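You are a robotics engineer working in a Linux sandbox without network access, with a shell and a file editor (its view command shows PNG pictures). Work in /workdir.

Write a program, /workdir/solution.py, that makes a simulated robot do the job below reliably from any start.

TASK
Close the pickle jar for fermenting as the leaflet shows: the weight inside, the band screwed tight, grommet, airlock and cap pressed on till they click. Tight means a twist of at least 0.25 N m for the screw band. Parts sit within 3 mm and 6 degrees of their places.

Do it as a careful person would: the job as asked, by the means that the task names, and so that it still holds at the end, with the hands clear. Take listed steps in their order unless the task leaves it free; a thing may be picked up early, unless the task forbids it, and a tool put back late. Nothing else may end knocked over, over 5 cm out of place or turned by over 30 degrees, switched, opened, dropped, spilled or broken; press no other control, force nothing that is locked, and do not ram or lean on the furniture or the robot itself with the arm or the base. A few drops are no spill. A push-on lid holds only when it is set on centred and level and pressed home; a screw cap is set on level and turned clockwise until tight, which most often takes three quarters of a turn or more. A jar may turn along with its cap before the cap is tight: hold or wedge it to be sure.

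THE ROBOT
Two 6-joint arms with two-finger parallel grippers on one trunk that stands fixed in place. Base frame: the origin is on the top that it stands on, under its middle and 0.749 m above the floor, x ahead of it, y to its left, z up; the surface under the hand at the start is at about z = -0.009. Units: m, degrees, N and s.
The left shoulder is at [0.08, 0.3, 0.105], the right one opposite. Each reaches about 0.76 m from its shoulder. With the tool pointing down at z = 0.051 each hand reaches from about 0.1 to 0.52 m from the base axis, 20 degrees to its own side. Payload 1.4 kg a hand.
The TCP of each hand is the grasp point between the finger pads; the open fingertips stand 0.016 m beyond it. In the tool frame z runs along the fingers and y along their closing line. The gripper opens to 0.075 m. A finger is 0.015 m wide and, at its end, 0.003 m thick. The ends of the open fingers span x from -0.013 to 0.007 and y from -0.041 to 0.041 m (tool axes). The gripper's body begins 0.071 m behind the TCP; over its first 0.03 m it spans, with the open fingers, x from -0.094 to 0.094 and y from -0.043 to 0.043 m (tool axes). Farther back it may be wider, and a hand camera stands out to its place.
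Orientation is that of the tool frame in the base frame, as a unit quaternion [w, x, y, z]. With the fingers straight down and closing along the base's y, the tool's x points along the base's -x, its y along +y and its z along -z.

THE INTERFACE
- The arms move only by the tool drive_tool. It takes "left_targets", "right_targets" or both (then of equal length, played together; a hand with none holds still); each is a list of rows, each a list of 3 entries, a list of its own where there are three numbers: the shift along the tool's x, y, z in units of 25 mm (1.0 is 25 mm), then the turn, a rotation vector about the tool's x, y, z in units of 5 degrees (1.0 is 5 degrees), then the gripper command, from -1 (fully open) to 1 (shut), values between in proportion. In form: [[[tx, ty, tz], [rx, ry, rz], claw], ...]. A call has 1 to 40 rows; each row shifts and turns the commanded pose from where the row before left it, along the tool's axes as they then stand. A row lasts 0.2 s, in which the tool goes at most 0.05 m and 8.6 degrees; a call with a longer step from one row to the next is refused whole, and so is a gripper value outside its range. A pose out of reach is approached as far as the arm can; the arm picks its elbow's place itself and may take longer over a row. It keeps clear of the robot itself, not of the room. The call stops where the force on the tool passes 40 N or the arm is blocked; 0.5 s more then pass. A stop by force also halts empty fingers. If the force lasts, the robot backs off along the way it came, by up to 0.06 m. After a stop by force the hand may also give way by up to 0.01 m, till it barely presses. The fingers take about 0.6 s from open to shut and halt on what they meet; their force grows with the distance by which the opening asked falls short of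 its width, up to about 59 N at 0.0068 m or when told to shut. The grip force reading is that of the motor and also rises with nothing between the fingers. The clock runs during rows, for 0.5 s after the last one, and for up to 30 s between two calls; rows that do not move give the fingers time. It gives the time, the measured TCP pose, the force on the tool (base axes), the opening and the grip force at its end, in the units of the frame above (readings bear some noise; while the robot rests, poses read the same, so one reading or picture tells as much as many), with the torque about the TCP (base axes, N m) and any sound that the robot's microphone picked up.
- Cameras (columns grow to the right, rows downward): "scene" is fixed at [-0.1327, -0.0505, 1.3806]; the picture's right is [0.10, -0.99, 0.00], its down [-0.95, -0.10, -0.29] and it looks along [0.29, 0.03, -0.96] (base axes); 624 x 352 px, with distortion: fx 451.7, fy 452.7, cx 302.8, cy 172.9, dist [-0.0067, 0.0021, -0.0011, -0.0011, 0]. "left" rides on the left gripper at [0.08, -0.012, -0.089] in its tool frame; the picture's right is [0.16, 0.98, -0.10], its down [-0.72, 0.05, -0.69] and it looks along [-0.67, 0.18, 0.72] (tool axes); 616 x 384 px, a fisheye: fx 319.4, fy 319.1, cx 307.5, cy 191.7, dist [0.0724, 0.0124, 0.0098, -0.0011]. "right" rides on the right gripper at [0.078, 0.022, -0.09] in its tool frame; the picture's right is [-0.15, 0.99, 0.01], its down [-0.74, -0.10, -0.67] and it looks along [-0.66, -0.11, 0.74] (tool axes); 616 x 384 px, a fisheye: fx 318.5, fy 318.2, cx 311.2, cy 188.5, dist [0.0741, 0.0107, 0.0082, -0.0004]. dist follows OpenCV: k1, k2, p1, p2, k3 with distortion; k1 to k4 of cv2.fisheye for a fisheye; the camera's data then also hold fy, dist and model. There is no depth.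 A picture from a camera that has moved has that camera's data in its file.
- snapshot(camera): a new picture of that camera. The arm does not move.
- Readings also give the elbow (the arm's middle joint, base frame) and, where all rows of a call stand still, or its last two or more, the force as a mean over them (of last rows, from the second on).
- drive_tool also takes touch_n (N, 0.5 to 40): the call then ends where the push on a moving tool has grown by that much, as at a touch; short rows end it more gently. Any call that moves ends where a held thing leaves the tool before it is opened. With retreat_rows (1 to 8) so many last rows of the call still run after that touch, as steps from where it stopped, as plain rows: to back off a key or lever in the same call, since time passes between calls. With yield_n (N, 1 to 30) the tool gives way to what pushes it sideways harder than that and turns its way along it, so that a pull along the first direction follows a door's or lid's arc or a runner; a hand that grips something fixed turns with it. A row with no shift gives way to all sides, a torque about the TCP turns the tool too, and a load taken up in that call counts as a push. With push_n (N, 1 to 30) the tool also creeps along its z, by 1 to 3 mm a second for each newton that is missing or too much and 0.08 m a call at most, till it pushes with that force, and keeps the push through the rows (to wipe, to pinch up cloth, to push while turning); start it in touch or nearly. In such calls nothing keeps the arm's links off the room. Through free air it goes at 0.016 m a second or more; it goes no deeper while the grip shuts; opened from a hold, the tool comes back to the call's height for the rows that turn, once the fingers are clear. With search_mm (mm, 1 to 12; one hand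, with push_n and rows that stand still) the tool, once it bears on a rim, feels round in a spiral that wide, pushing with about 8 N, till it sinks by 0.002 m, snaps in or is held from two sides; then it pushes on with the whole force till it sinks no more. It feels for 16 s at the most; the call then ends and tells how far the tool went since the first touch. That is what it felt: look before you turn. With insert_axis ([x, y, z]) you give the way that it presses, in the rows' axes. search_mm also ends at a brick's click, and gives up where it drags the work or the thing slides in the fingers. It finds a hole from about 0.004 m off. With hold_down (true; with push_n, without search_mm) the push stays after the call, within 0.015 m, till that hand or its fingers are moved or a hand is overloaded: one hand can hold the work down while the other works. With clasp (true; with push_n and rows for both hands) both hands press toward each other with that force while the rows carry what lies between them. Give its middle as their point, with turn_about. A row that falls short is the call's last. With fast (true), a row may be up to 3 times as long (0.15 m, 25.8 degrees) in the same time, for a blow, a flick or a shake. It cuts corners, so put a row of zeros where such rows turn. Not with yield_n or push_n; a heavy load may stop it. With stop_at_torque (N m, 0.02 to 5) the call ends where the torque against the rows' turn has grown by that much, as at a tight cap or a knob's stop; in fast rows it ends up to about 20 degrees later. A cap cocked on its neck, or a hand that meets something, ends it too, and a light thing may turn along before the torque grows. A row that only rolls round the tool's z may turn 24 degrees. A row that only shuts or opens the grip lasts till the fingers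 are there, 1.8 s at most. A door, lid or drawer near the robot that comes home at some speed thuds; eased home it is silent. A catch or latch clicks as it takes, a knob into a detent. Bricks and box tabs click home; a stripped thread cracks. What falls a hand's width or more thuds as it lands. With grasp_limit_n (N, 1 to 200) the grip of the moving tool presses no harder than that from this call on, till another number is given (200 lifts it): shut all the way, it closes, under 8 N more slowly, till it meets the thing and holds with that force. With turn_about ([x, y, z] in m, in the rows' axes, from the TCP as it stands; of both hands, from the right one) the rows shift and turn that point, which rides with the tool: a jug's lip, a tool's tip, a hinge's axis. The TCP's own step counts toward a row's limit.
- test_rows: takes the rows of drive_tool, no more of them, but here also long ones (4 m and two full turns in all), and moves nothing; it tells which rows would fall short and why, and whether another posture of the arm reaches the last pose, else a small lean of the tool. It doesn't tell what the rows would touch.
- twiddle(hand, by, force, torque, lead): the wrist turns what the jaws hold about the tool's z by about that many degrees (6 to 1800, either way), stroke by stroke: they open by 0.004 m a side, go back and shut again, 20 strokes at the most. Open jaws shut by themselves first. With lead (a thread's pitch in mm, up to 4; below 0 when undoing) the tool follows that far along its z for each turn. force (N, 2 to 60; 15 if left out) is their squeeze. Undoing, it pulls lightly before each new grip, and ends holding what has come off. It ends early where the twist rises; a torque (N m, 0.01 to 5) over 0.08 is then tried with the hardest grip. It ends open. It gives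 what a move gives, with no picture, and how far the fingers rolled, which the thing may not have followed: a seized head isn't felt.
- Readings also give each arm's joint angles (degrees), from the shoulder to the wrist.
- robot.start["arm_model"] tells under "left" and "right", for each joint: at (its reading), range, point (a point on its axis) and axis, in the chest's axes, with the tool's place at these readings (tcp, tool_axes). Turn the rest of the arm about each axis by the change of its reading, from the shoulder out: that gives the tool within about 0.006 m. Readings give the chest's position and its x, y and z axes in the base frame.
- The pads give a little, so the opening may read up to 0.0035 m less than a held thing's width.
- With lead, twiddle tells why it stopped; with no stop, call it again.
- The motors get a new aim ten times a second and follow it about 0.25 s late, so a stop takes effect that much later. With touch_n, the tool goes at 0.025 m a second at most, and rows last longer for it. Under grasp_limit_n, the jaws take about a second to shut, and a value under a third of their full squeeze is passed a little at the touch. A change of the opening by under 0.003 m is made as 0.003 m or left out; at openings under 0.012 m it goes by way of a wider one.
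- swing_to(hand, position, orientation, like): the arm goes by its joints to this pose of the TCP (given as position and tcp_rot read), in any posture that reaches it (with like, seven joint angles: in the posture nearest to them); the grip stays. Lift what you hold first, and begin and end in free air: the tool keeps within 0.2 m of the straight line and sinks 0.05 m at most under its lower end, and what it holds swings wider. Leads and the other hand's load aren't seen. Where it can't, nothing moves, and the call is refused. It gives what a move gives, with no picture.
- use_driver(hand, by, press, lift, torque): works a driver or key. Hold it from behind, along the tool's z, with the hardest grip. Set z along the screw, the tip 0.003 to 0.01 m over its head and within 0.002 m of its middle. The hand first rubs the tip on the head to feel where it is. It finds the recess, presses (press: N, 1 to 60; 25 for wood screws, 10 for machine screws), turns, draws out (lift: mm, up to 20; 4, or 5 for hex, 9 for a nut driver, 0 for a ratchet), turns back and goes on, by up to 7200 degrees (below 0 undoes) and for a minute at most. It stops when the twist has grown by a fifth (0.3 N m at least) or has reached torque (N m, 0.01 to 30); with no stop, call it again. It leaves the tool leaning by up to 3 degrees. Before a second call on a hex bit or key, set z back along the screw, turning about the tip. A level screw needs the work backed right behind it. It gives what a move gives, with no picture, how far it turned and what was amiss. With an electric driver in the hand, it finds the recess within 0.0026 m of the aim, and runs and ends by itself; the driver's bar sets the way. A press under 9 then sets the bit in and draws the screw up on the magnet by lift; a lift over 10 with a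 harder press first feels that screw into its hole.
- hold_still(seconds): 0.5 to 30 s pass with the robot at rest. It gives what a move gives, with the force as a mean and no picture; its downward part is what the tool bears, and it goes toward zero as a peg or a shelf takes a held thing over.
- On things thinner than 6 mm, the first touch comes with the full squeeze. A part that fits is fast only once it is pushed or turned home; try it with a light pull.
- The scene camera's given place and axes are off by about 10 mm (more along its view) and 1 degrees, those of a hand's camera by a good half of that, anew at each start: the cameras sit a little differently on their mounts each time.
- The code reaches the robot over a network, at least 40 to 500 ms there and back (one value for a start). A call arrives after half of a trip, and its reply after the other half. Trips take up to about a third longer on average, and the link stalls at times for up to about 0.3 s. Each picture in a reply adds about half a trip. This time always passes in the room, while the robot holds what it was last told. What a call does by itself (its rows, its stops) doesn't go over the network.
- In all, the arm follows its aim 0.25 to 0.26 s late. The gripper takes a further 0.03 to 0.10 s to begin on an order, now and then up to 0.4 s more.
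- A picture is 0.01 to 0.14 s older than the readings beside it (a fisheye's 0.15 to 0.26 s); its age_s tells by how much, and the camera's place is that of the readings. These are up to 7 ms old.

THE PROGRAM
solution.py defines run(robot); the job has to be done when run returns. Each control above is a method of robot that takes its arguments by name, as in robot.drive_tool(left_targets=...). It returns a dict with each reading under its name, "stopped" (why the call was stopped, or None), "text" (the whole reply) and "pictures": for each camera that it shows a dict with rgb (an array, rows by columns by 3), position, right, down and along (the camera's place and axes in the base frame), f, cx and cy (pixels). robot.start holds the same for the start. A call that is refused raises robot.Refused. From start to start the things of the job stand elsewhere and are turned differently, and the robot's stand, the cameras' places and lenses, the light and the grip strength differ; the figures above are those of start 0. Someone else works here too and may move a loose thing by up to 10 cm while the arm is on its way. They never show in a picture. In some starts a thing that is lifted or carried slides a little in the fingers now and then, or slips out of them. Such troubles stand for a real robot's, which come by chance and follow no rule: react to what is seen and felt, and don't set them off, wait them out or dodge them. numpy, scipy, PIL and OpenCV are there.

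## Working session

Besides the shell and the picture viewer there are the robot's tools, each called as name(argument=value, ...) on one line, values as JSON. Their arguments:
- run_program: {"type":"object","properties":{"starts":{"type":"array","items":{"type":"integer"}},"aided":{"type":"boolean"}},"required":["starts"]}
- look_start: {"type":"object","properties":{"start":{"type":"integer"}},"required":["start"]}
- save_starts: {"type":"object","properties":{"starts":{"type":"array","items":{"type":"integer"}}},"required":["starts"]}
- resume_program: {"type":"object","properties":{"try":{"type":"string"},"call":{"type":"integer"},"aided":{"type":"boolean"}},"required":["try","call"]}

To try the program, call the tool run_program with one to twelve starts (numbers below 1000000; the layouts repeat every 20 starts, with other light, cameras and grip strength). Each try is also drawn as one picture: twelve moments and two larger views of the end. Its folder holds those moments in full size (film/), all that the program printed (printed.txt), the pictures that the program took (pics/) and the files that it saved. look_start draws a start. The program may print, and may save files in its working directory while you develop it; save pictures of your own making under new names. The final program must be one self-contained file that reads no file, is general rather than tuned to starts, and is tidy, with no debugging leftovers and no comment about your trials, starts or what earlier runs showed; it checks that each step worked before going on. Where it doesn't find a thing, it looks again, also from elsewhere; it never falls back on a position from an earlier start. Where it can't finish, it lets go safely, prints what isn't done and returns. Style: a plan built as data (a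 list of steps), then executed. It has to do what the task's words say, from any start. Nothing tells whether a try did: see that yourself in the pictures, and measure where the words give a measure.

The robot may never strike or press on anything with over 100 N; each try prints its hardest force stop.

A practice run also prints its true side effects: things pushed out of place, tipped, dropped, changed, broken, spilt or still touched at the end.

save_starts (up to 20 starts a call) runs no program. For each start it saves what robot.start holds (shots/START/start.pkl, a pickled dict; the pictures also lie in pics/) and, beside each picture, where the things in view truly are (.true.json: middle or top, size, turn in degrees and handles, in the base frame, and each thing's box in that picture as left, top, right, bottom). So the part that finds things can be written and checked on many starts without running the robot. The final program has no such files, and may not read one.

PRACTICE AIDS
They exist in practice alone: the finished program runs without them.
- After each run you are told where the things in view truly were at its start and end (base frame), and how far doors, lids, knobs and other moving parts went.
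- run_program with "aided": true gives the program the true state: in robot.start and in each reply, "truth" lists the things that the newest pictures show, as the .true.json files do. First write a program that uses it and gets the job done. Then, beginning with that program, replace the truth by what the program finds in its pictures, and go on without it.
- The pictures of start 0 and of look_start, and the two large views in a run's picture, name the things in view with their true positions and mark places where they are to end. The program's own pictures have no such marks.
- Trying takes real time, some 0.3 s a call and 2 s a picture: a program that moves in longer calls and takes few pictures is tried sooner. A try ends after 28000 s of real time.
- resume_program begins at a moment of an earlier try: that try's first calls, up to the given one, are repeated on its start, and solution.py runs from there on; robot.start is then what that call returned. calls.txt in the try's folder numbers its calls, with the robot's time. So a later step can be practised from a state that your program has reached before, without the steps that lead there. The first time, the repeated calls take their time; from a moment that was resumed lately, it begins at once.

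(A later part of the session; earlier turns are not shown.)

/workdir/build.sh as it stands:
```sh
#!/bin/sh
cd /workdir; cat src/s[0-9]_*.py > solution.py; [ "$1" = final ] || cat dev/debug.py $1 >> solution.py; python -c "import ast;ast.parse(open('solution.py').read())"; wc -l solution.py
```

run_program(starts=[200,201,202,203,204,205,206,207,208,209,210,211])

```text
start 200: the program ran to its end; ended at 815 s after 473 calls; force stops 0; side effects: none; picture: runs/029_start200/film.png
truly, at the start (base frame, m): pickle jar middle [0.297, 0.159, 0.068], turned -97.0 degrees; glass weight middle [0.21, 0.342, 0.018], turned 156.0 degrees; sealing ring middle [0.296, 0.003, 0.01], turned 32.0 degrees; vented lid middle [0.429, 0.248, 0.011], turned -178.0 degrees; airlock float middle [0.214, 0.107, 0.021], turned -91.0 degrees; screw band middle [0.329, 0.305, 0.016], turned 35.0 degrees; grommet middle [0.223, -0.087, -0.002], turned 134.0 degrees; airlock middle [0.374, 0.048, 0.04], turned -89.0 degrees; airlock cap middle [0.44, 0.055, 0.012], turned 63.0 degrees; pickling board middle [0.322, 0.167, 0.007], turned -89.0 degrees; pickling leaflet middle [0.607, -0.125, 0.124], turned -87.0 degrees; vinegar cruet middle [0.252, -0.61, 0.063], turned -113.0 degrees; cruet stand middle [0.353, -0.702, 0.006], turned -88.0 degrees
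truly, at the end (base frame, m): pickle jar middle [0.299, 0.158, 0.068], turned -104.0 degrees; vented lid middle [0.299, 0.157, 0.132], turned 153.0 degrees; screw band middle [0.299, 0.158, 0.129], turned 156.0 degrees; grommet middle [0.299, 0.157, 0.137], turned -156.0 degrees; airlock middle [0.299, 0.157, 0.161], turned -97.0 degrees; airlock cap middle [0.299, 0.157, 0.187], turned 47.0 degrees; vinegar cruet middle [0.252, -0.61, 0.063], turned -113.0 degrees; cruet stand middle [0.353, -0.702, 0.006], turned -88.0 degrees; pickling board middle [0.322, 0.167, 0.007], turned -89.0 degrees
The jar is closed.

start 201: the program ran to its end; ended at 1114 s after 521 calls; force stops 0; side effects: none; picture: runs/029_start201/film.png
truly, at the start (base frame, m): pickle jar middle [0.296, 0.099, 0.07], turned 83.0 degrees; glass weight middle [0.449, 0.319, 0.02], turned -75.0 degrees; sealing ring middle [0.273, 0.254, 0.012], turned 104.0 degrees; vented lid middle [0.386, 0.144, 0.013], turned -142.0 degrees; airlock float middle [0.245, -0.146, 0.008], turned 49.0 degrees; screw band middle [0.251, 0.348, 0.018], turned -170.0 degrees; grommet middle [0.183, -0.078, 0.015], turned 115.0 degrees; airlock middle [0.373, 0.004, 0.042], turned -93.0 degrees; airlock cap middle [0.36, -0.094, 0.014], turned 46.0 degrees; pickling board middle [0.328, 0.127, 0.009], turned -93.0 degrees; pickling leaflet middle [0.584, -0.095, 0.126], turned -93.0 degrees
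truly, at the end (base frame, m): pickle jar middle [0.245, 0.043, 0.07], turned 67.0 degrees; glass weight middle [0.246, 0.042, 0.118], turned -130.0 degrees; vented lid middle [0.245, 0.043, 0.134], turned -174.0 degrees; screw band middle [0.245, 0.043, 0.131], turned -74.0 degrees; grommet middle [0.245, 0.043, 0.139], turned 142.0 degrees; airlock middle [0.245, 0.043, 0.163], turned -53.0 degrees; airlock cap middle [0.245, 0.043, 0.19], turned 77.0 degrees; vinegar cruet middle [0.124, -0.688, 0.065], turned -131.0 degrees; cruet stand middle [0.268, -0.736, 0.008], turned -141.0 degrees
Setback: the jar slipped out of the fingers.
The jar is closed.

start 202: the program ran to its end; ended at 1046 s after 552 calls; force stops 0; side effects: none; picture: runs/029_start202/film.png
truly, at the start (base frame, m): pickle jar middle [0.35, 0.045, 0.072], turned 6.0 degrees; glass weight middle [0.412, 0.244, 0.021], turned 5.0 degrees; sealing ring middle [0.275, 0.289, 0.014], turned 98.0 degrees; vented lid middle [0.394, 0.34, -0.001], turned 57.0 degrees; airlock float middle [0.323, -0.047, 0.025], turned 68.0 degrees; screw band middle [0.512, 0.127, 0.017], turned 115.0 degrees; grommet middle [0.304, -0.195, 0.002], turned -116.0 degrees; airlock middle [0.402, -0.065, 0.043], turned -94.0 degrees; airlock cap middle [0.458, -0.111, 0.016], turned 108.0 degrees; pickling leaflet middle [0.615, -0.16, 0.127], turned -94.0 degrees; pickling board middle [0.36, 0.058, 0.011], turned -94.0 degrees; vinegar cruet middle [0.201, -0.684, 0.067], turned -114.0 degrees
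truly, at the end (base frame, m): pickle jar middle [0.268, 0.052, 0.072], turned -12.0 degrees; glass weight middle [0.268, 0.05, 0.119], turned -33.0 degrees; vented lid middle [0.268, 0.051, 0.135], turned -53.0 degrees; screw band middle [0.268, 0.052, 0.133], turned -93.0 degrees; grommet middle [0.268, 0.051, 0.141], turned 43.0 degrees; airlock middle [0.268, 0.051, 0.164], turned -72.0 degrees; airlock cap middle [0.268, 0.051, 0.191], turned 149.0 degrees; vinegar cruet middle [0.201, -0.684, 0.067], turned -114.0 degrees; cruet stand middle [0.292, -0.774, 0.01], turned -94.0 degrees
Setback: the grommet slipped out of the fingers.
The jar is closed.

start 203: the program ran to its end; ended at 945 s after 537 calls; force stops 0; side effects: none; picture: runs/029_start203/film.png
truly, at the start (base frame, m): pickle jar middle [0.212, 0.128, 0.073], turned -126.0 degrees; glass weight middle [0.439, 0.057, 0.022], turned 24.0 degrees; sealing ring middle [0.416, 0.121, 0.015], turned 28.0 degrees; vented lid middle [0.31, -0.096, 0.015], turned -83.0 degrees; airlock float middle [0.409, -0.086, 0.026], turned -55.0 degrees; screw band middle [0.35, 0.158, 0.021], turned -111.0 degrees; grommet middle [0.216, -0.019, 0.018], turned -179.0 degrees; airlock middle [0.347, -0.177, 0.044], turned -95.0 degrees; airlock cap middle [0.29, -0.267, 0.017], turned -90.0 degrees; pickling leaflet middle [0.55, -0.255, 0.128], turned -97.0 degrees; pickling board middle [0.309, -0.053, 0.012], turned -95.0 degrees
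truly, at the end (base frame, m): pickle jar middle [0.27, 0.069, 0.073], turned -162.0 degrees; glass weight middle [0.27, 0.069, 0.12], turned -5.0 degrees; vented lid middle [0.27, 0.069, 0.136], turned -64.0 degrees; screw band middle [0.27, 0.069, 0.133], turned -107.0 degrees; grommet middle [0.27, 0.069, 0.142], turned -139.0 degrees; airlock middle [0.27, 0.069, 0.165], turned -55.0 degrees; airlock cap middle [0.27, 0.069, 0.192], turned -28.0 degrees; pickling leaflet middle [0.55, -0.255, 0.128], turned -97.0 degrees; vinegar cruet middle [0.093, -0.796, 0.068], turned -98.0 degrees
Setback: the jar slipped out of the fingers.
The jar is closed.

start 204: the program ran to its end; ended at 1187 s after 688 calls; force stops 0; side effects: none; picture: runs/029_start204/film.png
truly, at the start (base frame, m): pickle jar middle [0.153, 0.052, 0.07], turned -140.0 degrees; glass weight middle [0.459, 0.18, 0.005], turned -53.0 degrees; sealing ring middle [0.359, 0.238, -0.003], turned 159.0 degrees; vented lid middle [0.348, -0.089, 0.013], turned -60.0 degrees; airlock float middle [-0.018, -0.113, 0.004], turned 61.0 degrees; screw band middle [0.449, 0.04, 0.018], turned -13.0 degrees; grommet middle [0.266, 0.194, 0.015], turned -57.0 degrees; airlock middle [0.227, -0.15, 0.042], turned -116.0 degrees; airlock cap middle [0.293, -0.198, 0.014], turned -96.0 degrees; pickling leaflet middle [0.358, -0.344, 0.126], turned -126.0 degrees; pickling board middle [0.258, -0.023, 0.009], turned -126.0 degrees
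truly, at the end (base frame, m): pickle jar middle [0.244, 0.021, 0.07], turned -131.0 degrees; glass weight middle [0.245, 0.02, 0.118], turned -97.0 degrees; vented lid middle [0.244, 0.02, 0.134], turned -19.0 degrees; screw band middle [0.244, 0.021, 0.131], turned 132.0 degrees; grommet middle [0.244, 0.02, 0.139], turned -81.0 degrees; airlock middle [0.244, 0.02, 0.163], turned -92.0 degrees; airlock cap middle [0.244, 0.02, 0.189], turned -20.0 degrees; pickling leaflet middle [0.358, -0.344, 0.126], turned -126.0 degrees
Setback: there is no way to grip the airlock float.
The jar is closed.

start 205: the program ran to its end; ended at 977 s after 561 calls; force stops 0; side effects: none; picture: runs/029_start205/film.png
truly, at the start (base frame, m): pickle jar middle [0.339, 0.068, 0.072], turned 31.0 degrees; glass weight middle [0.397, 0.242, 0.022], turned 38.0 degrees; sealing ring middle [0.429, 0.14, 0.014], turned -134.0 degrees; vented lid middle [0.208, 0.26, 0.011], turned 62.0 degrees; airlock float middle [0.407, 0.073, 0.025], turned 63.0 degrees; screw band middle [0.209, 0.065, 0.02], turned -166.0 degrees; grommet middle [0.277, -0.1, 0.017], turned 121.0 degrees; airlock middle [0.371, -0.097, 0.044], turned -87.0 degrees; airlock cap middle [0.407, -0.167, 0.016], turned 16.0 degrees; pickling leaflet middle [0.606, -0.124, 0.128], turned -83.0 degrees; pickling board middle [0.314, 0.02, 0.011], turned -87.0 degrees
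truly, at the end (base frame, m): pickle jar middle [0.312, 0.02, 0.072], turned 14.0 degrees; glass weight middle [0.313, 0.019, 0.12], turned -9.0 degrees; vented lid middle [0.313, 0.019, 0.135], turned 9.0 degrees; screw band middle [0.312, 0.02, 0.133], turned -9.0 degrees; grommet middle [0.313, 0.019, 0.141], turned 144.0 degrees; airlock middle [0.313, 0.019, 0.165], turned -116.0 degrees; airlock cap middle [0.313, 0.019, 0.191], turned 39.0 degrees; vinegar cruet middle [0.27, -0.75, 0.067], turned -104.0 degrees; cruet stand middle [0.379, -0.761, 0.01], turned -86.0 degrees
Setback: the vented lid slipped out of the fingers.
Setback: the airlock cap slipped out of the fingers.
The jar is closed.

start 206: the program ran to its end; ended at 1100 s after 517 calls; force stops 0; side effects: none; picture: runs/029_start206/film.png
truly, at the start (base frame, m): pickle jar middle [0.4, 0.05, 0.075], turned 164.0 degrees; glass weight middle [0.099, -0.143, 0.024], turned -144.0 degrees; sealing ring middle [0.189, -0.071, 0.017], turned -111.0 degrees; vented lid middle [0.268, 0.043, 0.017], turned 165.0 degrees; airlock float middle [0.196, 0.119, 0.028], turned -134.0 degrees; screw band middle [0.132, 0.073, 0.02], turned -66.0 degrees; grommet middle [0.295, -0.029, 0.02], turned 76.0 degrees; airlock middle [0.24, -0.128, 0.046], turned 89.0 degrees; airlock cap middle [0.287, -0.151, 0.019], turned -118.0 degrees; pickling leaflet middle [0.379, -0.306, 0.13], turned -125.0 degrees; pickling board middle [0.261, 0.0, 0.014], turned -122.0 degrees
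truly, at the end (base frame, m): pickle jar middle [0.316, 0.126, 0.075], turned 161.0 degrees; vented lid middle [0.316, 0.125, 0.138], turned 161.0 degrees; screw band middle [0.316, 0.126, 0.136], turned -168.0 degrees; grommet middle [0.316, 0.125, 0.144], turned 92.0 degrees; airlock middle [0.316, 0.125, 0.167], turned 122.0 degrees; airlock cap middle [0.316, 0.125, 0.194], turned -95.0 degrees; pickling leaflet middle [0.379, -0.306, 0.13], turned -125.0 degrees
The jar is closed.

start 207: the program ran to its end; ended at 539 s after 232 calls; force stops 0; side effects: none; picture: runs/029_start207/film.png
truly, at the start (base frame, m): pickle jar middle [0.394, 0.193, 0.069], turned -67.0 degrees; glass weight middle [0.137, 0.14, 0.013], turned -36.0 degrees; sealing ring middle [0.318, 0.394, -0.004], turned -134.0 degrees; vented lid middle [0.154, 0.321, 0.012], turned -82.0 degrees; airlock float middle [0.234, -0.104, 0.022], turned -50.0 degrees; screw band middle [0.185, 0.247, 0.017], turned 24.0 degrees; grommet middle [0.321, 0.165, 0.014], turned -147.0 degrees; airlock middle [0.346, 0.004, 0.041], turned -87.0 degrees; airlock cap middle [0.372, -0.123, 0.008], turned -7.0 degrees; pickling board middle [0.289, 0.121, 0.008], turned -87.0 degrees; pickling leaflet middle [0.562, -0.097, 0.125], turned -86.0 degrees; vinegar cruet middle [0.207, -0.66, 0.064], turned -87.0 degrees; cruet stand middle [0.326, -0.713, 0.007], turned -87.0 degrees
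truly, at the end (base frame, m): pickle jar middle [0.214, 0.033, 0.069], turned -104.0 degrees; glass weight middle [0.213, 0.034, 0.117], turned -79.0 degrees; sealing ring middle [0.213, 0.033, 0.13], turned 81.0 degrees; vented lid middle [0.154, 0.321, 0.012], turned -82.0 degrees; airlock float middle [0.234, -0.104, 0.022], turned -50.0 degrees; screw band middle [0.364, 0.099, 0.017], turned -25.0 degrees; grommet middle [0.321, 0.165, 0.014], turned -147.0 degrees; airlock middle [0.346, 0.004, 0.041], turned -87.0 degrees; airlock cap middle [0.372, -0.123, 0.008], turned -7.0 degrees; vinegar cruet middle [0.207, -0.66, 0.064], turned -87.0 degrees; cruet stand middle [0.326, -0.713, 0.007], turned -87.0 degrees; pickling board middle [0.289, 0.121, 0.008], turned -87.0 degrees
Setback: there is no way to grip the vented lid.
Setback: there is no way to grip the vented lid.
Setback: there is no way to grip the vented lid.
Setback: there is no way to grip the vented lid.
Setback: there is no way to grip the vented lid.
Setback: there is no way to grip the vented lid.
Setback: there is no way to grip the vented lid.
Setback: there is no way to grip the vented lid.
Not done: lay the lid on the ring; screw the band tight; press the grommet into the lid; press the airlock into the grommet; put the float into the airlock; press the cap on the airlock

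start 208: the program ran to its end; ended at 1041 s after 554 calls; force stops 0; side effects: none; picture: runs/029_start208/film.png
truly, at the start (base frame, m): pickle jar middle [0.3, -0.174, 0.07], turned -52.0 degrees; glass weight middle [0.466, 0.162, 0.02], turned -67.0 degrees; sealing ring middle [0.358, 0.24, 0.012], turned 13.0 degrees; vented lid middle [0.411, 0.002, 0.013], turned -54.0 degrees; airlock float middle [0.304, -0.085, 0.023], turned -92.0 degrees; screw band middle [0.262, 0.01, 0.018], turned 33.0 degrees; grommet middle [0.28, 0.064, 0.015], turned -178.0 degrees; airlock middle [0.418, -0.059, 0.042], turned -59.0 degrees; airlock cap middle [0.42, -0.111, 0.014], turned 171.0 degrees; pickling board middle [0.347, 0.05, 0.009], turned -80.0 degrees; pickling leaflet middle [0.638, -0.091, 0.126], turned -81.0 degrees; vinegar cruet middle [0.342, -0.693, 0.065], turned -30.0 degrees
truly, at the end (base frame, m): pickle jar middle [0.252, 0.174, 0.07], turned -17.0 degrees; vented lid middle [0.252, 0.174, 0.134], turned -26.0 degrees; screw band middle [0.252, 0.174, 0.131], turned -137.0 degrees; grommet middle [0.252, 0.174, 0.139], turned -162.0 degrees; airlock middle [0.252, 0.174, 0.163], turned -48.0 degrees; airlock cap middle [0.252, 0.174, 0.19], turned -164.0 degrees; vinegar cruet middle [0.342, -0.693, 0.065], turned -30.0 degrees
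The jar is closed.

start 209: the program ran to its end; ended at 956 s after 514 calls; force stops 0; side effects: none; picture: runs/029_start209/film.png
truly, at the start (base frame, m): pickle jar middle [0.172, 0.171, 0.073], turned 172.0 degrees; glass weight middle [0.372, -0.01, 0.022], turned -153.0 degrees; sealing ring middle [0.232, -0.158, 0.015], turned 113.0 degrees; vented lid middle [0.193, -0.032, 0.015], turned -134.0 degrees; airlock float middle [0.245, -0.324, 0.011], turned -70.0 degrees; screw band middle [0.326, 0.233, 0.014], turned -114.0 degrees; grommet middle [0.438, 0.072, 0.018], turned 143.0 degrees; airlock middle [0.383, -0.149, 0.044], turned -85.0 degrees; airlock cap middle [0.392, -0.267, 0.017], turned 109.0 degrees; pickling leaflet middle [0.597, -0.243, 0.128], turned -89.0 degrees; pickling board middle [0.323, -0.033, 0.012], turned -85.0 degrees
truly, at the end (base frame, m): pickle jar middle [0.27, 0.084, 0.073], turned 154.0 degrees; glass weight middle [0.271, 0.083, 0.12], turned 159.0 degrees; vented lid middle [0.27, 0.083, 0.136], turned 96.0 degrees; airlock float middle [0.27, 0.083, 0.175], turned 98.0 degrees; screw band middle [0.27, 0.084, 0.134], turned -8.0 degrees; grommet middle [0.27, 0.083, 0.142], turned 126.0 degrees; airlock middle [0.27, 0.083, 0.165], turned -47.0 degrees; airlock cap middle [0.27, 0.083, 0.192], turned 162.0 degrees; vinegar cruet middle [0.245, -0.801, 0.068], turned -104.0 degrees; rack upright middle [0.25, 0.811, 0.068], turned -89.0 degrees; end cap middle [0.175, 0.81, 0.007], turned -89.0 degrees
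Setback: the fingers did not close on the vented lid.
The jar is closed.

start 210: the program ran to its end; ended at 947 s after 568 calls; force stops 0; side effects: none; picture: runs/029_start210/film.png
truly, at the start (base frame, m): pickle jar middle [0.229, 0.039, 0.077], turned -13.0 degrees; glass weight middle [0.195, 0.319, 0.018], turned 12.0 degrees; sealing ring middle [0.167, 0.169, 0.019], turned -63.0 degrees; vented lid middle [0.288, 0.297, 0.019], turned -67.0 degrees; airlock float middle [0.241, -0.154, 0.03], turned -134.0 degrees; screw band middle [0.361, 0.054, 0.025], turned 83.0 degrees; grommet middle [0.179, -0.047, 0.022], turned -86.0 degrees; airlock middle [0.339, -0.053, 0.048], turned -93.0 degrees; airlock cap middle [0.281, -0.202, 0.006], turned -70.0 degrees; pickling leaflet middle [0.549, -0.145, 0.133], turned -87.0 degrees; pickling board middle [0.281, 0.064, 0.016], turned -86.0 degrees
truly, at the end (base frame, m): pickle jar middle [0.255, 0.062, 0.077], turned -14.0 degrees; vented lid middle [0.255, 0.061, 0.14], turned -128.0 degrees; airlock float middle [0.255, 0.062, 0.179], turned -120.0 degrees; screw band middle [0.255, 0.062, 0.138], turned 167.0 degrees; grommet middle [0.255, 0.061, 0.146], turned -67.0 degrees; airlock middle [0.255, 0.061, 0.17], turned -68.0 degrees; airlock cap middle [0.255, 0.061, 0.196], turned -105.0 degrees; vinegar cruet middle [0.181, -0.749, 0.072], turned -44.0 degrees; cruet stand middle [0.318, -0.781, 0.015], turned -87.0 degrees
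The jar is closed.

start 211: the program ran to its end; ended at 864 s after 512 calls; force stops 0; side effects: none; picture: runs/029_start211/film.png
truly, at the start (base frame, m): pickle jar middle [0.226, -0.187, 0.067], turned 154.0 degrees; glass weight middle [0.143, 0.023, 0.025], turned 96.0 degrees; sealing ring middle [0.392, 0.309, 0.017], turned -86.0 degrees; vented lid middle [0.374, 0.095, 0.018], turned 106.0 degrees; airlock float middle [0.217, 0.22, 0.028], turned 119.0 degrees; screw band middle [0.379, 0.228, 0.023], turned 97.0 degrees; grommet middle [0.226, -0.03, 0.02], turned 70.0 degrees; airlock middle [0.317, -0.023, 0.047], turned -91.0 degrees; airlock cap middle [0.357, -0.069, 0.019], turned 103.0 degrees; pickling leaflet middle [0.525, -0.111, 0.131], turned -93.0 degrees; pickling board middle [0.268, 0.098, 0.014], turned -91.0 degrees
truly, at the end (base frame, m): pickle jar middle [0.247, 0.098, 0.075], turned -169.0 degrees; glass weight middle [0.247, 0.098, 0.123], turned 133.0 degrees; vented lid middle [0.247, 0.098, 0.139], turned 21.0 degrees; screw band middle [0.247, 0.098, 0.136], turned -149.0 degrees; grommet middle [0.247, 0.098, 0.144], turned 81.0 degrees; airlock middle [0.247, 0.098, 0.168], turned -100.0 degrees; airlock cap middle [0.247, 0.098, 0.194], turned 101.0 degrees; vinegar cruet middle [0.034, -0.639, 0.07], turned -48.0 degrees; cruet stand middle [0.204, -0.695, 0.013], turned -112.0 degrees; cruet leaflet middle [0.469, -0.779, 0.131], turned -93.0 degrees
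The jar is closed.
```

View /workdir/runs/029_start207/film.png

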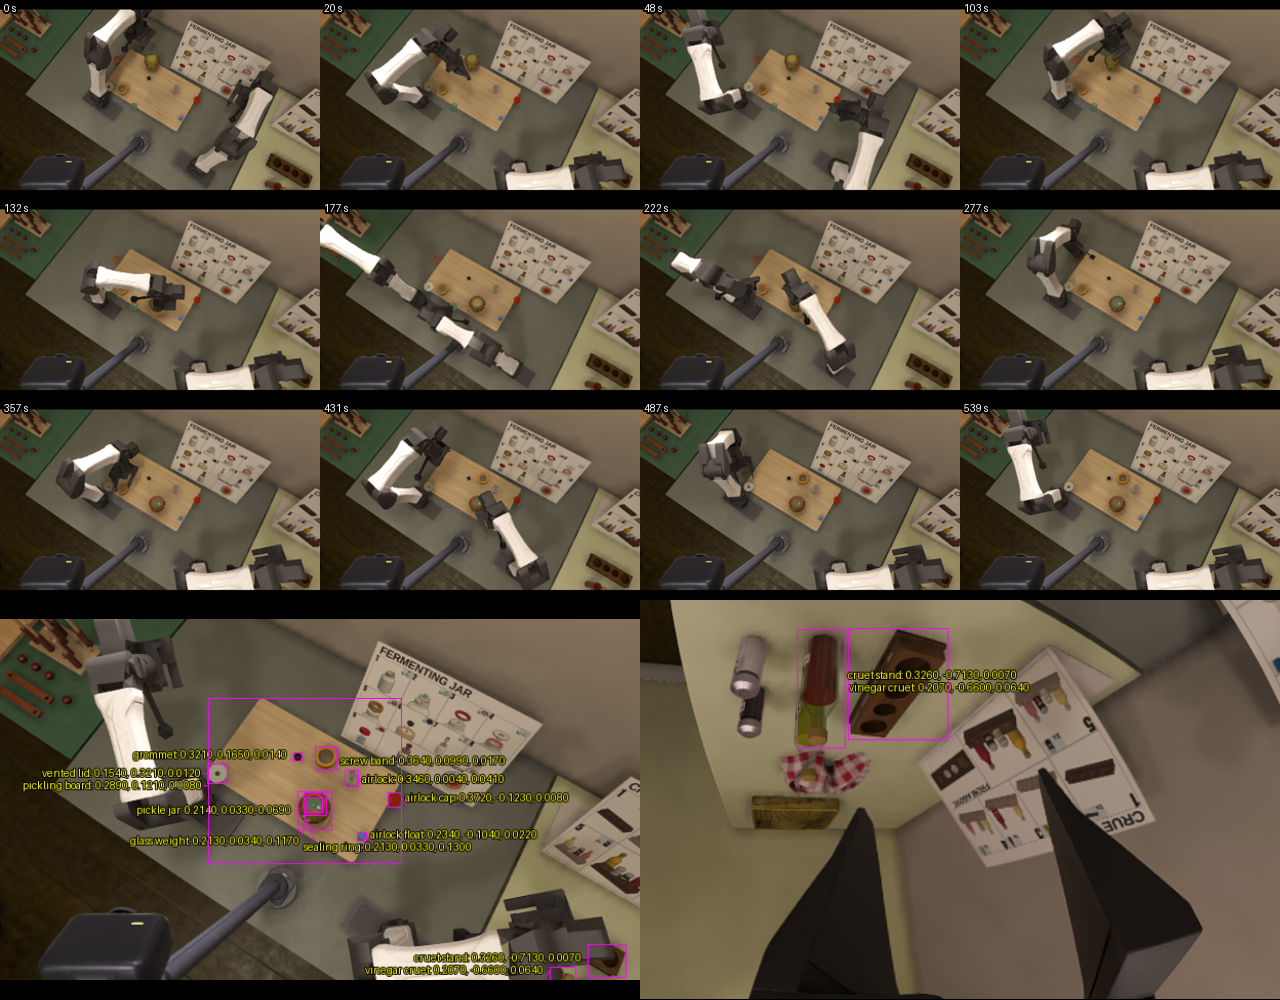

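```bash
cd /workdir; ls runs/029_start207 runs/029_start207/film; cat dev/debug.py; cat dev/t_plan.py; ls -d runs/*_start{7,27,47,67,87,107,127} 2>/dev/null
```

```text
runs/029_start207:
calls.txt
film
film.png
pics
printed.txt
solution.py

runs/029_start207/film:
00_0s.png
01_20s.png
02_48s.png
03_103s.png
04_132s.png
05_177s.png
06_222s.png
07_277s.png
08_357s.png
09_431s.png
10_487s.png
11_539s.png


# ================= development instrumentation
import pickle as _pk, traceback as _tb, time as _tm, sys as _sys
_N = {'jar': 'pickle jar'}
class _D: log = []; rec = []; truth = {}; n = 0; crops = []; depth = 0; job = None; t = 0; last = {}
def _L(*a): _D.log.append(f'{_D.n:4d} ' + ' ' * _D.depth + ' '.join(str(x) for x in a))
def _f(v, k=1e3, d=1): return '(' + ' '.join(f'{x * k:.{d}f}' for x in np.ravel(v)) + ')'
def _rel(part):
    if part is None: return ""
    t, j = _D.truth.get(_N.get(part.name, part.name)), _D.truth.get('pickle jar')
    if not t or not j: return ''
    if part is JAR or norm(np.array(t['centre'][:2]) - j['centre'][:2]) > .04: return f"T{_f(t['centre'], d=0)} t{t['tilt']}"
    return f"T{_f(np.r_[np.array(t['centre'][:2]) - j['centre'][:2], t['centre'][2] - t['size'][2] / 2 - j['foot_top_z'][0] - part.seat], d=0)} t{t['tilt']}" + (f" y{t['yaw']:.0f}/{j['yaw']:.0f}" if part is BAND else '') + (f" JT{j['tilt']}" if j['tilt'] else '')
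class _Robot:
    def __init__(self, r):
        self.r, self.start, self.Refused = r, r.start, r.Refused; self.keep('start', {}, r.start)
    def keep(self, name, kw, res):
        _D.truth.update({t['name']: t for t in res.get('truth', [])}); _D.t = res.get('time_s', _D.t); _D.last = res
        _D.rec.append((name, kw, {k: ({c: {a: b for a, b in p.items() if a != 'rgb'} for c, p in v.items()} if k == 'pictures' else v) for k, v in res.items() if k != 'text'}))
    def __getattr__(self, name):
        def call(**kw):
            _D.n += 1
            if _D.n > _MAXCALLS: raise KeyboardInterrupt('call budget')
            try: res = getattr(self.r, name)(**kw)
            except self.Refused as e: _L('REFUSED', name, e); _D.rec.append((name, kw, str(e))); raise
            self.keep(name, kw, res)
            extra = {k: v for k, v in res.items() if not (k.startswith(('left_', 'right_', 'chest')) or 'allow' in k or 'so far' in k or k.startswith('stopped in') or k in ('text', 'truth', 'pictures', 'time_s', 'taken')) and v}
            if extra: _L('!', name, extra)
            return {k: v for k, v in res.items() if k != 'truth'}
        return call
def _crop(view, shape, pose, label, size=220):
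    P = shape.edges(view, pose)[0]
    if not len(P): return
    U = view.project(P); u = (U.max(0) + U.min(0)) / 2; k = size / (np.ptp(U, axis=0).max() + 24)
    M = np.array([[-k, 0, size / 2 + k * u[0]], [0, -k, size / 2 + k * u[1]]])
    im = cv2.warpAffine(view.image, M, (size, size), flags=cv2.INTER_CUBIC)
    im = (255 * (im / max(np.percentile(im, 99.5), 1)).clip(0, 1) ** 0.7).astype(np.uint8)
    for p, c in zip(U @ M[:, :2].T + M[:, 2], sample(view.clear, U)):
        if c > .5: cv2.circle(im, tuple((p * 16).astype(int)), 6, (0, 0, 255), -1, cv2.LINE_AA, 4)
    for col, w in (((0, 0, 0), 3), ((0, 255, 0), 1)): cv2.putText(im, f'{_D.n} {label} {pose.support:.2f}', (2, 12), 0, .42, col, w)
    _D.crops.append((_D.n, label, cv2.imencode('.jpg', im[..., ::-1])[1]))
def _safe(f, *a, **k):
    try: return f(*a, **k)
    except Exception as e: return f'DEBUG ERROR {e!r}'
def _wrap(owner, name, before=None, after=None):
    ns = globals()
    if not (name in ns if owner is None else hasattr(owner, name)): return
    f = ns[name] if owner is None else getattr(owner, name)
    def g(*a, **k):
        if before: _L(_safe(before, *a, **k))
        _D.depth += bool(before); caller = _sys._getframe(1).f_code.co_name
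        try: r = f(*a, **k)
        finally: _D.depth -= bool(before)
        _D.caller = caller
        if after:
            m = _safe(after, r, *a, **k)
            if m: _L(m)
        return r
    if owner is None: ns[name] = g
    else: setattr(owner, name, g)
def _tilt(p): return f'{angle_between(p.axis, UP) / DEG:.1f}'
def _drive(r, a, aims, **k):
    part = a.load or getattr(_D, 'part', None); mine = ''
    w = _D.job.world
    if a.load and w and JAR in w.poses and a.load is not JAR and norm((a.held.place - w.poses[JAR].place) * FLAT) < .04:
        mine = f'me{_f(a.held.at(part.shape.middle) - w.poses[JAR].at(part.seat + part.shape.middle))} t{_tilt(a.held)}'
    return f"{a.side[0]} n{len(aims)} {_f(a.tool.place, d=0)} e{_f(a.reading.place - a.aim.place)} F{_f(a.force, 1, 0)} Mz{a.moment[2]:.2f} w{a.width * 1e3:.1f} {mine} {_rel(part) if part else ''}"
_wrap(Arm, 'drive', None, _drive)
def _sight(r, view, shape, guesses, reach, tilt, pivot):
    side = [a.side[0] for a in _D.job.arms if a.model is view.source]
    _crop(view, shape, r, f'{_D.caller[:9]} {side[0] if side else "s"}')
    return f'sight {_D.caller} {side} r{shape.radius * 1e3:.0f} s{r.support:.2f} d{_f(r.at(pivot) - guesses[0].at(pivot))} ax{_f(r.axis[:2], 1 / DEG)} sd{_f(np.sqrt(np.diag(r.doubt)[:3]))}'
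_wrap(None, 'sight', None, _sight)
def _match(r, w, views, part, *a):
    if len(views) == 1: _crop(views[0], w.shape(part), r, 'match')
_wrap(World, 'match', None, _match)
_wrap(World, 'note', None, lambda r, w, part, pose, *a: f'note {part.name} {r} s{pose.support:.2f} {_f(pose.at(part.shape.middle), d=0)} t{_tilt(pose)} {_rel(part)}')
_wrap(Job, 'choose_grip', None, lambda r, j, arm, part, *a, **k: _D.caller == 'grasp' and f'grip {arm.side} cost {r[0]:.1f} q{_f(arm.model.joints(r[1]), 1 / DEG, 0)} pitch {angle_between(r[1].axis, -j.world.poses[part].axis) / DEG:.0f}')
for _n in ('sight_seat', 'sight_gap'): _wrap(Job, _n, None, lambda r, j, arm, *a: f'SEAT {arm.load.name} {"own" if a else "side"} ' + (f'mid{_f(arm.held.at(arm.load.shape.middle) - r[0][0] - (arm.load.seat + arm.load.shape.middle - j.world.seat_shape().height) * UP)}' if r else 'none') + f' t{_tilt(arm.held)} {_rel(arm.load)}')
_wrap(Job, 'check_hold', None, lambda r, j, arm, *a, **k: f'hold {arm.load.name} {_f(arm.hold.at(arm.load.grip.height) - PINCH)} ax{_f(arm.hold.axis[:2], 1 / DEG)}')
_wrap(Job, 'watch', None, lambda r, j, arm, point, **k: f'watch {arm.side} {r} q{_f(arm.joints, 1 / DEG, 0)} d{norm(arm.model.camera_on(arm.tool).place - point):.2f}')
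_wrap(Arm, 'lower', lambda arm, t, *a, **k: f'lower {a}', lambda r, arm, *a, **k: f'LOWERED {r * 1e3:.1f} {_rel(arm.load)}')
_wrap(None, 'blend', None, lambda r, e: f'blend {_f(r)} of ' + ' '.join(_f(v) for v, _ in e) if _D.caller == 'inspect' and norm(e[0][0]) > 0 else None)
for _n in ('take', 'find', 'let_go', 'set_down', 'present', 'twist', 'recover', 'push_home', 'rearrange', 'press_again'): _wrap(Job, _n, lambda *a, _n=_n, **k: _n)
for _n in ('inspect', 'glimpse'): _wrap(Job, _n, lambda j, p: 'inspect', lambda r, j, p: f'INSPECT {p.name} {r} ' + (f'me{_f(j.world.poses[p].at(p.shape.middle) - j.world.poses[JAR].at(p.seat + p.shape.middle))} t{_tilt(j.world.poses[p])} ' if p in j.world.poses else '') + _rel(p))
_wrap(Part, 'likeness', None, lambda r, p, v, pose: f'like {r:.2f}' if _D.caller in ('inspect', 'glimpse') else None)
_wrap(Job, 'present', None, lambda arm, j, s: f'PRESENTED {s.part.name} {arm.side[0]} p{angle_between(arm.tool.axis, -UP) / DEG:.0f} me{_f(arm.held.at(s.part.shape.middle) - j.world.poses[JAR].at(s.part.seat + s.part.shape.middle))} {_rel(s.part)}')
_wrap(Job, 'weigh_height', None, lambda r, j, p, h, d: f'weigh {h * 1e3:.1f} -> {_f(j.world.poses[p].place)}')
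def _step(job, step): _D.job = job; _D.part = step.part; return f'=== {step.words} t={_D.t}'
_wrap(None, 'carry_out', _step)
_wrap(Job, 'survey', lambda j, s: setattr(_D, 'job', j) or 'survey')
def _P(p): return p and (p.place, p.axes)
def _look(r, j, arm=None):
    w = j.world
    _D.looks.append(dict(n=_D.n, side=arm.side if arm else 'scene', cam=(r.eye, r.axes), caller=_D.caller, truth=dict(_D.truth), pic=len(_D.looks) + 1,
        arms={a.side: dict(reading=_P(a.reading), width=a.width, load=a.load and a.load.name, hold=_P(a.hold), errors=a.model.errors, cast=a.model.cast, mount=_P(a.model.mount)) for a in j.arms},
        scene=(j.scene_camera.errors, j.scene_camera.cast),
        world=w and dict(board=_P(w.board), leaflet=_P(w.leaflet), poses={p.name: _P(x) for p, x in w.poses.items()}, fitted=[p.name for p in w.fitted])))
_D.looks = []
_wrap(Job, 'look', None, _look)
_print, _run = print, run
def print(*a): _L('PRINT', *a); _print(_D.n, *a)
_MAXCALLS = 1100
def run(robot):
    t0 = _tm.process_time()
    try: _run(_Robot(robot))
    except BaseException: _L(_tb.format_exc()[-600:]); _print(_tb.format_exc()[-300:])
    finally:
        _L('END', f't={_D.t} cpu={_tm.process_time() - t0:.0f}', *[f'{p.name.split()[-1][:4]}:{_rel(p)[1:]}' for p in PARTS])
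        open('log.txt', 'w').write('\n'.join(_D.log)); _pk.dump(_D.rec, open('rec.pkl', 'wb')); _pk.dump(_D.looks, open('looks.pkl', 'wb')); _pk.dump(_D.crops, open('crops.pkl', 'wb'))
exec(open('common.py').read())
class Fake:
    class Refused(Exception): pass
def world(s):
    global calibrate,spot_board
    M,V,T,b,G=calibrated(s); calibrate=lambda v,x:b; spot_board=lambda v:0; V=V[:11]
    W=World(V)
    for p in PARTS: W.note(p,W.search(V,p))
    return [(x.place,x.axes) for x in [W.board,W.leaflet]+[W.poses[p] for p in PARTS]]
def job(s):
    r=Fake(); r.start=survey_log(s)[0]; J=Job(r); E=pickle.load(open('cal.pkl','rb'))[s][0]
    for a in J.arms: a.model.errors=E[a.side]; a.reading=Pose(*a.model.linkage.pose(a.posture(PARKED)))
    W=J.world=World.__new__(World); W.board,W.leaflet,*P=[Pose(*x) for x in pickle.load(open('worlds.pkl','rb'))[s]]; W.table=W.board.place[2]-.015; W.fixtures=[(a.model.stand.to_world(a.model.linkage.base), FOOT_PLATE) for a in J.arms]+list(MAST); W.poses=dict(zip(PARTS,P)); W.fitted=[]
    return J
def one(s):
    J=job(s); W=J.world; t0=time.time(); out=[f'{s}']
    def take(p,foot=None,leeway=24):
        c,tool,a=min(((*J.choose_grip(a,p,foot),a) for a in J.arms),key=lambda x:x[0]); nm=p.name.split()[-1][:2]
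        if c>min(16,J.fetch_cost(p,foot))+leeway: out.append(nm+':NONE'); return None
        o=J.other(a); J.park=lambda x,p=PARKED: setattr(x,"reading",Pose(*x.model.linkage.pose(x.posture(p)))); J.park(a); J.make_way(a,a.model.joints(tool))
        q=a.model.joints(tool); ok=J.route(a,a.model.joints(a.within_reach(tool.shifted(-.045*tool.axis)))) is not None
        h=W.poses.pop(p).seen_from(tool); a.load=p; a.hold=Pose(h.place,frame(h.axis)); a.width=p.grip.width
        out.append(f"{nm}:{a.side[0]}{np.arctan2(-h.axis[0],-h.axis[2])/DEG:.0f}"+(f'/c{c:.0f}' if c>7 else '')+('' if ok else '!ROUTE')); return a
    J.take=take; J.berth=float(os.environ.get("B",J.berth)); J.travel=lambda a,g: J.route(a,g) is None and out.append('!ROUTE2')
    for a in J.arms: a.settle=a.lower=lambda *x:0
    def let_go(a,t):
        P=t.carrying(a.hold); out.append(f'->{(P.place[:2]*100).round()}t{angle_between(P.axis,UP)/DEG:.0f}'.replace('.','')); W.poses[a.load]=W.resting(a.load.shape,P.at(a.load.shape.middle),UP if P.axis[2]>.9 else unit(P.axis*FLAT)); a.load=None
    J.let_go=let_go; J.examine=lambda *a:True
    try:
        out.append(str((W.poses[JAR].place[:2]*100).round()).replace('.','')); J.station_jar()
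        for st in PLAN[2:]:
            a=J.fetch(st.part,W.poses[JAR].at(st.part.seat+st.entry+.006)); a.load=None; W.fitted.append(st.part)
    except Setback as e: out.append('SETBACK '+str(e))
    print(*out,'%.0fs'%(time.time()-t0),flush=True)
if __name__=='__main__':
    if not os.path.exists('worlds.pkl'): pickle.dump(pmap(world,range(20)),open('worlds.pkl','wb'))
    pmap(one,[int(a) for a in sys.argv[1:]] or range(20))
runs/010_start7
runs/019_start47
runs/020_start47
runs/024_start87
runs/028_start127
```

```bash
cd /workdir && ./build.sh; for r in 020_start47 024_start87 028_start127; do echo == $r; awk '/=== lay the lid/,/=== screw/' runs/$r/log.txt | grep -E 'grip |note|PRINT|set_down|rearr' | head -12; done
```

```text
2271 solution.py
== 020_start47
 131    grip left cost inf q(5 129 -137 3 -9 111) pitch 10
 131    grip right cost inf q(82 23 -14 28 -4 8) pitch 38
 131   rearrange
 131     grip left cost 5.6 q(33 89 -123 9 -6 -17) pitch 25
 131     grip right cost inf q(89 23 -18 30 -36 41) pitch 50
 134     note vented lid True s0.82 (155 320 11) t1.2 T(154 321 12) t0
 134     grip left cost 7.3 q(33 90 -124 9 -6 -18) pitch 25
 147    set_down
 158    grip left cost 1.7 q(-27 81 -105 51 -0 4) pitch 10
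 158    grip right cost 4.9 q(56 27 -16 3 1 -55) pitch 22
 160    note vented lid True s0.73 (394 128 13) t0.6 T(389 129 12) t0
 160    grip left cost 4.1 q(-27 64 -79 24 0 3) pitch 10
== 024_start87
 150    grip left cost inf q(5 129 -137 3 -9 111) pitch 10
 150    grip right cost inf q(82 16 -0 -19 11 -97) pitch 10
 150   rearrange
 150     grip left cost 6.1 q(34 83 -121 7 -7 -16) pitch 30
 150     grip right cost inf q(88 23 -17 29 -35 41) pitch 50
 153     note vented lid True s0.86 (154 320 12) t1.5 T(154 321 12) t0
 153     grip left cost 8.0 q(34 85 -122 7 -7 -16) pitch 30
 162    set_down
 173    grip left cost 2.6 q(-42 93 -115 33 -4 40) pitch 10
 173    grip right cost 3.8 q(67 46 -51 21 -10 22) pitch 16
 175    note vented lid True s0.68 (260 139 11) t0.4 T(258 140 12) t0
 175    grip left cost 2.9 q(-41 89 -111 28 -6 41) pitch 10
== 028_start127
 144    grip left cost inf q(3 128 -137 3 -7 108) pitch 10
 144    grip right cost inf q(82 23 -14 28 -7 15) pitch 38
 144   rearrange
 144     grip left cost 5.6 q(32 88 -123 9 -5 -19) pitch 25
 144     grip right cost inf q(88 25 -21 33 -34 42) pitch 50
 147     note vented lid True s0.79 (155 320 12) t1.5 T(154 321 12) t0
 147     grip left cost 8.0 q(33 91 -124 9 -6 -17) pitch 25
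 155    set_down
 167    grip left cost 3.4 q(-38 77 -98 21 13 -105) pitch 10
 167    grip right cost 3.9 q(57 43 -45 10 -11 58) pitch 10
 169    note vented lid True s0.68 (320 101 11) t0.9 T(316 100 12) t0
 169    grip left cost 3.8 q(-36 75 -94 17 11 -103) pitch 10
```

run_program(starts=[207,204,209], aided=true)

```text
start 207: the program ran to its end; ended at 1142 s after 554 calls; force stops 0; side effects: none; picture: runs/030_start207/film.png
truly, at the start (base frame, m): pickle jar middle [0.394, 0.193, 0.069], turned -67.0 degrees; glass weight middle [0.137, 0.14, 0.013], turned -36.0 degrees; sealing ring middle [0.318, 0.394, -0.004], turned -134.0 degrees; vented lid middle [0.154, 0.321, 0.012], turned -82.0 degrees; airlock float middle [0.234, -0.104, 0.022], turned -50.0 degrees; screw band middle [0.185, 0.247, 0.017], turned 24.0 degrees; grommet middle [0.321, 0.165, 0.014], turned -147.0 degrees; airlock middle [0.346, 0.004, 0.041], turned -87.0 degrees; airlock cap middle [0.372, -0.123, 0.008], turned -7.0 degrees; pickling board middle [0.289, 0.121, 0.008], turned -87.0 degrees; pickling leaflet middle [0.562, -0.097, 0.125], turned -86.0 degrees; vinegar cruet middle [0.207, -0.66, 0.064], turned -87.0 degrees; cruet stand middle [0.326, -0.713, 0.007], turned -87.0 degrees
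truly, at the end (base frame, m): pickle jar middle [0.215, 0.038, 0.069], turned -118.0 degrees; vented lid middle [0.215, 0.037, 0.133], turned 168.0 degrees; airlock float middle [0.215, 0.039, 0.171], turned -37.0 degrees; screw band middle [0.215, 0.038, 0.13], turned 123.0 degrees; grommet middle [0.215, 0.037, 0.138], turned -177.0 degrees; airlock middle [0.215, 0.037, 0.162], turned -77.0 degrees; airlock cap middle [0.215, 0.037, 0.188], turned 116.0 degrees; vinegar cruet middle [0.207, -0.66, 0.064], turned -87.0 degrees; cruet stand middle [0.326, -0.713, 0.007], turned -87.0 degrees; pickling board middle [0.289, 0.121, 0.008], turned -87.0 degrees
227 Setback: the arm was stopped on its way.
554 The jar is closed.

start 204: the program ran to its end; ended at 1495 s after 818 calls; force stops 0; side effects: none; picture: runs/030_start204/film.png
truly, at the start (base frame, m): pickle jar middle [0.153, 0.052, 0.07], turned -140.0 degrees; glass weight middle [0.459, 0.18, 0.005], turned -53.0 degrees; sealing ring middle [0.359, 0.238, -0.003], turned 159.0 degrees; vented lid middle [0.348, -0.089, 0.013], turned -60.0 degrees; airlock float middle [-0.018, -0.113, 0.004], turned 61.0 degrees; screw band middle [0.449, 0.04, 0.018], turned -13.0 degrees; grommet middle [0.266, 0.194, 0.015], turned -57.0 degrees; airlock middle [0.227, -0.15, 0.042], turned -116.0 degrees; airlock cap middle [0.293, -0.198, 0.014], turned -96.0 degrees; pickling leaflet middle [0.358, -0.344, 0.126], turned -126.0 degrees; pickling board middle [0.258, -0.023, 0.009], turned -126.0 degrees
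truly, at the end (base frame, m): pickle jar middle [0.242, 0.022, 0.07], turned -132.0 degrees; glass weight middle [0.243, 0.02, 0.118], turned -99.0 degrees; vented lid middle [0.242, 0.021, 0.134], turned -24.0 degrees; screw band middle [0.242, 0.022, 0.131], turned 131.0 degrees; grommet middle [0.242, 0.021, 0.139], turned -77.0 degrees; airlock middle [0.242, 0.021, 0.163], turned -100.0 degrees; airlock cap middle [0.242, 0.021, 0.189], turned -20.0 degrees; pickling leaflet middle [0.358, -0.344, 0.126], turned -126.0 degrees
414 Setback: there is no way to grip the airlock float.
528 Setback: there is no good grip on the airlock float.
628 Setback: there is no good grip on the airlock float.
685 Setback: the hand does not come to rest where it should.
818 The jar is closed.

start 209: the program ran to its end; ended at 897 s after 505 calls; force stops 1, the hardest at 40 N; side effects: none; picture: runs/030_start209/film.png
truly, at the start (base frame, m): pickle jar middle [0.172, 0.171, 0.073], turned 172.0 degrees; glass weight middle [0.372, -0.01, 0.022], turned -153.0 degrees; sealing ring middle [0.232, -0.158, 0.015], turned 113.0 degrees; vented lid middle [0.193, -0.032, 0.015], turned -134.0 degrees; airlock float middle [0.245, -0.324, 0.011], turned -70.0 degrees; screw band middle [0.326, 0.233, 0.014], turned -114.0 degrees; grommet middle [0.438, 0.072, 0.018], turned 143.0 degrees; airlock middle [0.383, -0.149, 0.044], turned -85.0 degrees; airlock cap middle [0.392, -0.267, 0.017], turned 109.0 degrees; pickling leaflet middle [0.597, -0.243, 0.128], turned -89.0 degrees; pickling board middle [0.323, -0.033, 0.012], turned -85.0 degrees
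truly, at the end (base frame, m): pickle jar middle [0.261, 0.078, 0.073], turned 166.0 degrees; glass weight middle [0.263, 0.078, 0.12], turned 170.0 degrees; vented lid middle [0.262, 0.078, 0.136], turned -112.0 degrees; airlock float middle [0.262, 0.079, 0.175], turned 29.0 degrees; screw band middle [0.261, 0.078, 0.134], turned 17.0 degrees; grommet middle [0.262, 0.078, 0.142], turned 125.0 degrees; airlock middle [0.262, 0.078, 0.165], turned -46.0 degrees; airlock cap middle [0.262, 0.078, 0.192], turned 163.0 degrees; vinegar cruet middle [0.245, -0.801, 0.068], turned -104.0 degrees; rack upright middle [0.25, 0.811, 0.068], turned -89.0 degrees; end cap middle [0.175, 0.81, 0.007], turned -89.0 degrees
505 The jar is closed.
```

```bash
cd /workdir && awk '/=== lay the lid/,/=== screw/' runs/030_start207/log.txt | grep -vE 'sight |blend|lower \(|hold |watch|twist' | cut -c1-200 | head -150 | grep -vE '^ *[0-9]+ +[lr] n[0-9]'; echo; grep -n "! " runs/030_start209/log.txt | cut -c1-220 | head
```

```text
 156 === lay the lid on the ring t=352.7
 156  present
 156   take
 156    grip left cost inf q(5 130 -137 3 -8 110) pitch 10
 156    grip right cost inf q(82 25 -17 30 -4 8) pitch 38
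 156   rearrange
 156    take
 156     grip left cost 6.8 q(37 91 -125 10 -8 -21) pitch 25
 156     grip right cost inf q(88 25 -21 33 -36 41) pitch 50
 159     note vented lid True s0.79 (158 320 11) t0.7 T(154 321 12) t0
 159     weigh 4.5 -> (157.9 319.8 5.4)
 159     grip left cost 8.6 q(34 85 -122 8 -7 -16) pitch 30
 168    set_down
 176     LOWERED -2.4 T(335 100 12) t0
 176     let_go
 179   take
 179    grip left cost 3.2 q(-37 70 -88 15 16 -97) pitch 10
 179    grip right cost 4.2 q(53 43 -46 13 -6 55) pitch 10
 181    note vented lid True s0.72 (341 101 10) t0.6 T(335 100 12) t0
 181    weigh 4.5 -> (341.0 100.8 5.0)
 181    grip left cost 4.2 q(-34 71 -90 17 11 -94) pitch 10
 190    LOWERED -1.3 
 190    weigh 3.6 -> (341.3 101.5 3.6)
 199   SEAT vented lid own mid(-0.0 0.0 30.5) t0.5 T(0 0 32) t0
 204   SEAT vented lid own mid(-0.4 -0.9 14.7) t0.2 T(0 -1 14) t0
 205   SEAT vented lid side mid(0.3 -0.3 14.0) t0.2 T(0 -1 14) t0
 205  PRESENTED vented lid l p10 me(-0.2 -1.1 14.4) T(0 -1 14) t0
 215  LOWERED -1.0 T(0 0 1) t0
 216  let_go
 219  inspect
 221   like 0.91
 223   like 0.89
 223  INSPECT vented lid True me(-0.0 -0.1 -0.3) t0.3 T(0 -1 1) t0
 223 === screw the band tight t=482.2

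164: 111    ! drive_tool {'stopped': 'stopped in row 2 (right hand): the force on the tool passed its limit at 40 N (the readings are from after the stop); the commanded pose is now the measured one'}
437: 285   ! drive_tool {'stopped': 'stopped in row 6 (left hand): the torque grew by the amount asked; the commanded pose is now the measured one'}
548: 354   ! drive_tool {'heard': 'snap'}
622: 403   ! drive_tool {'heard': 'snap'}
778: 501   ! drive_tool {'heard': 'snap'}
```

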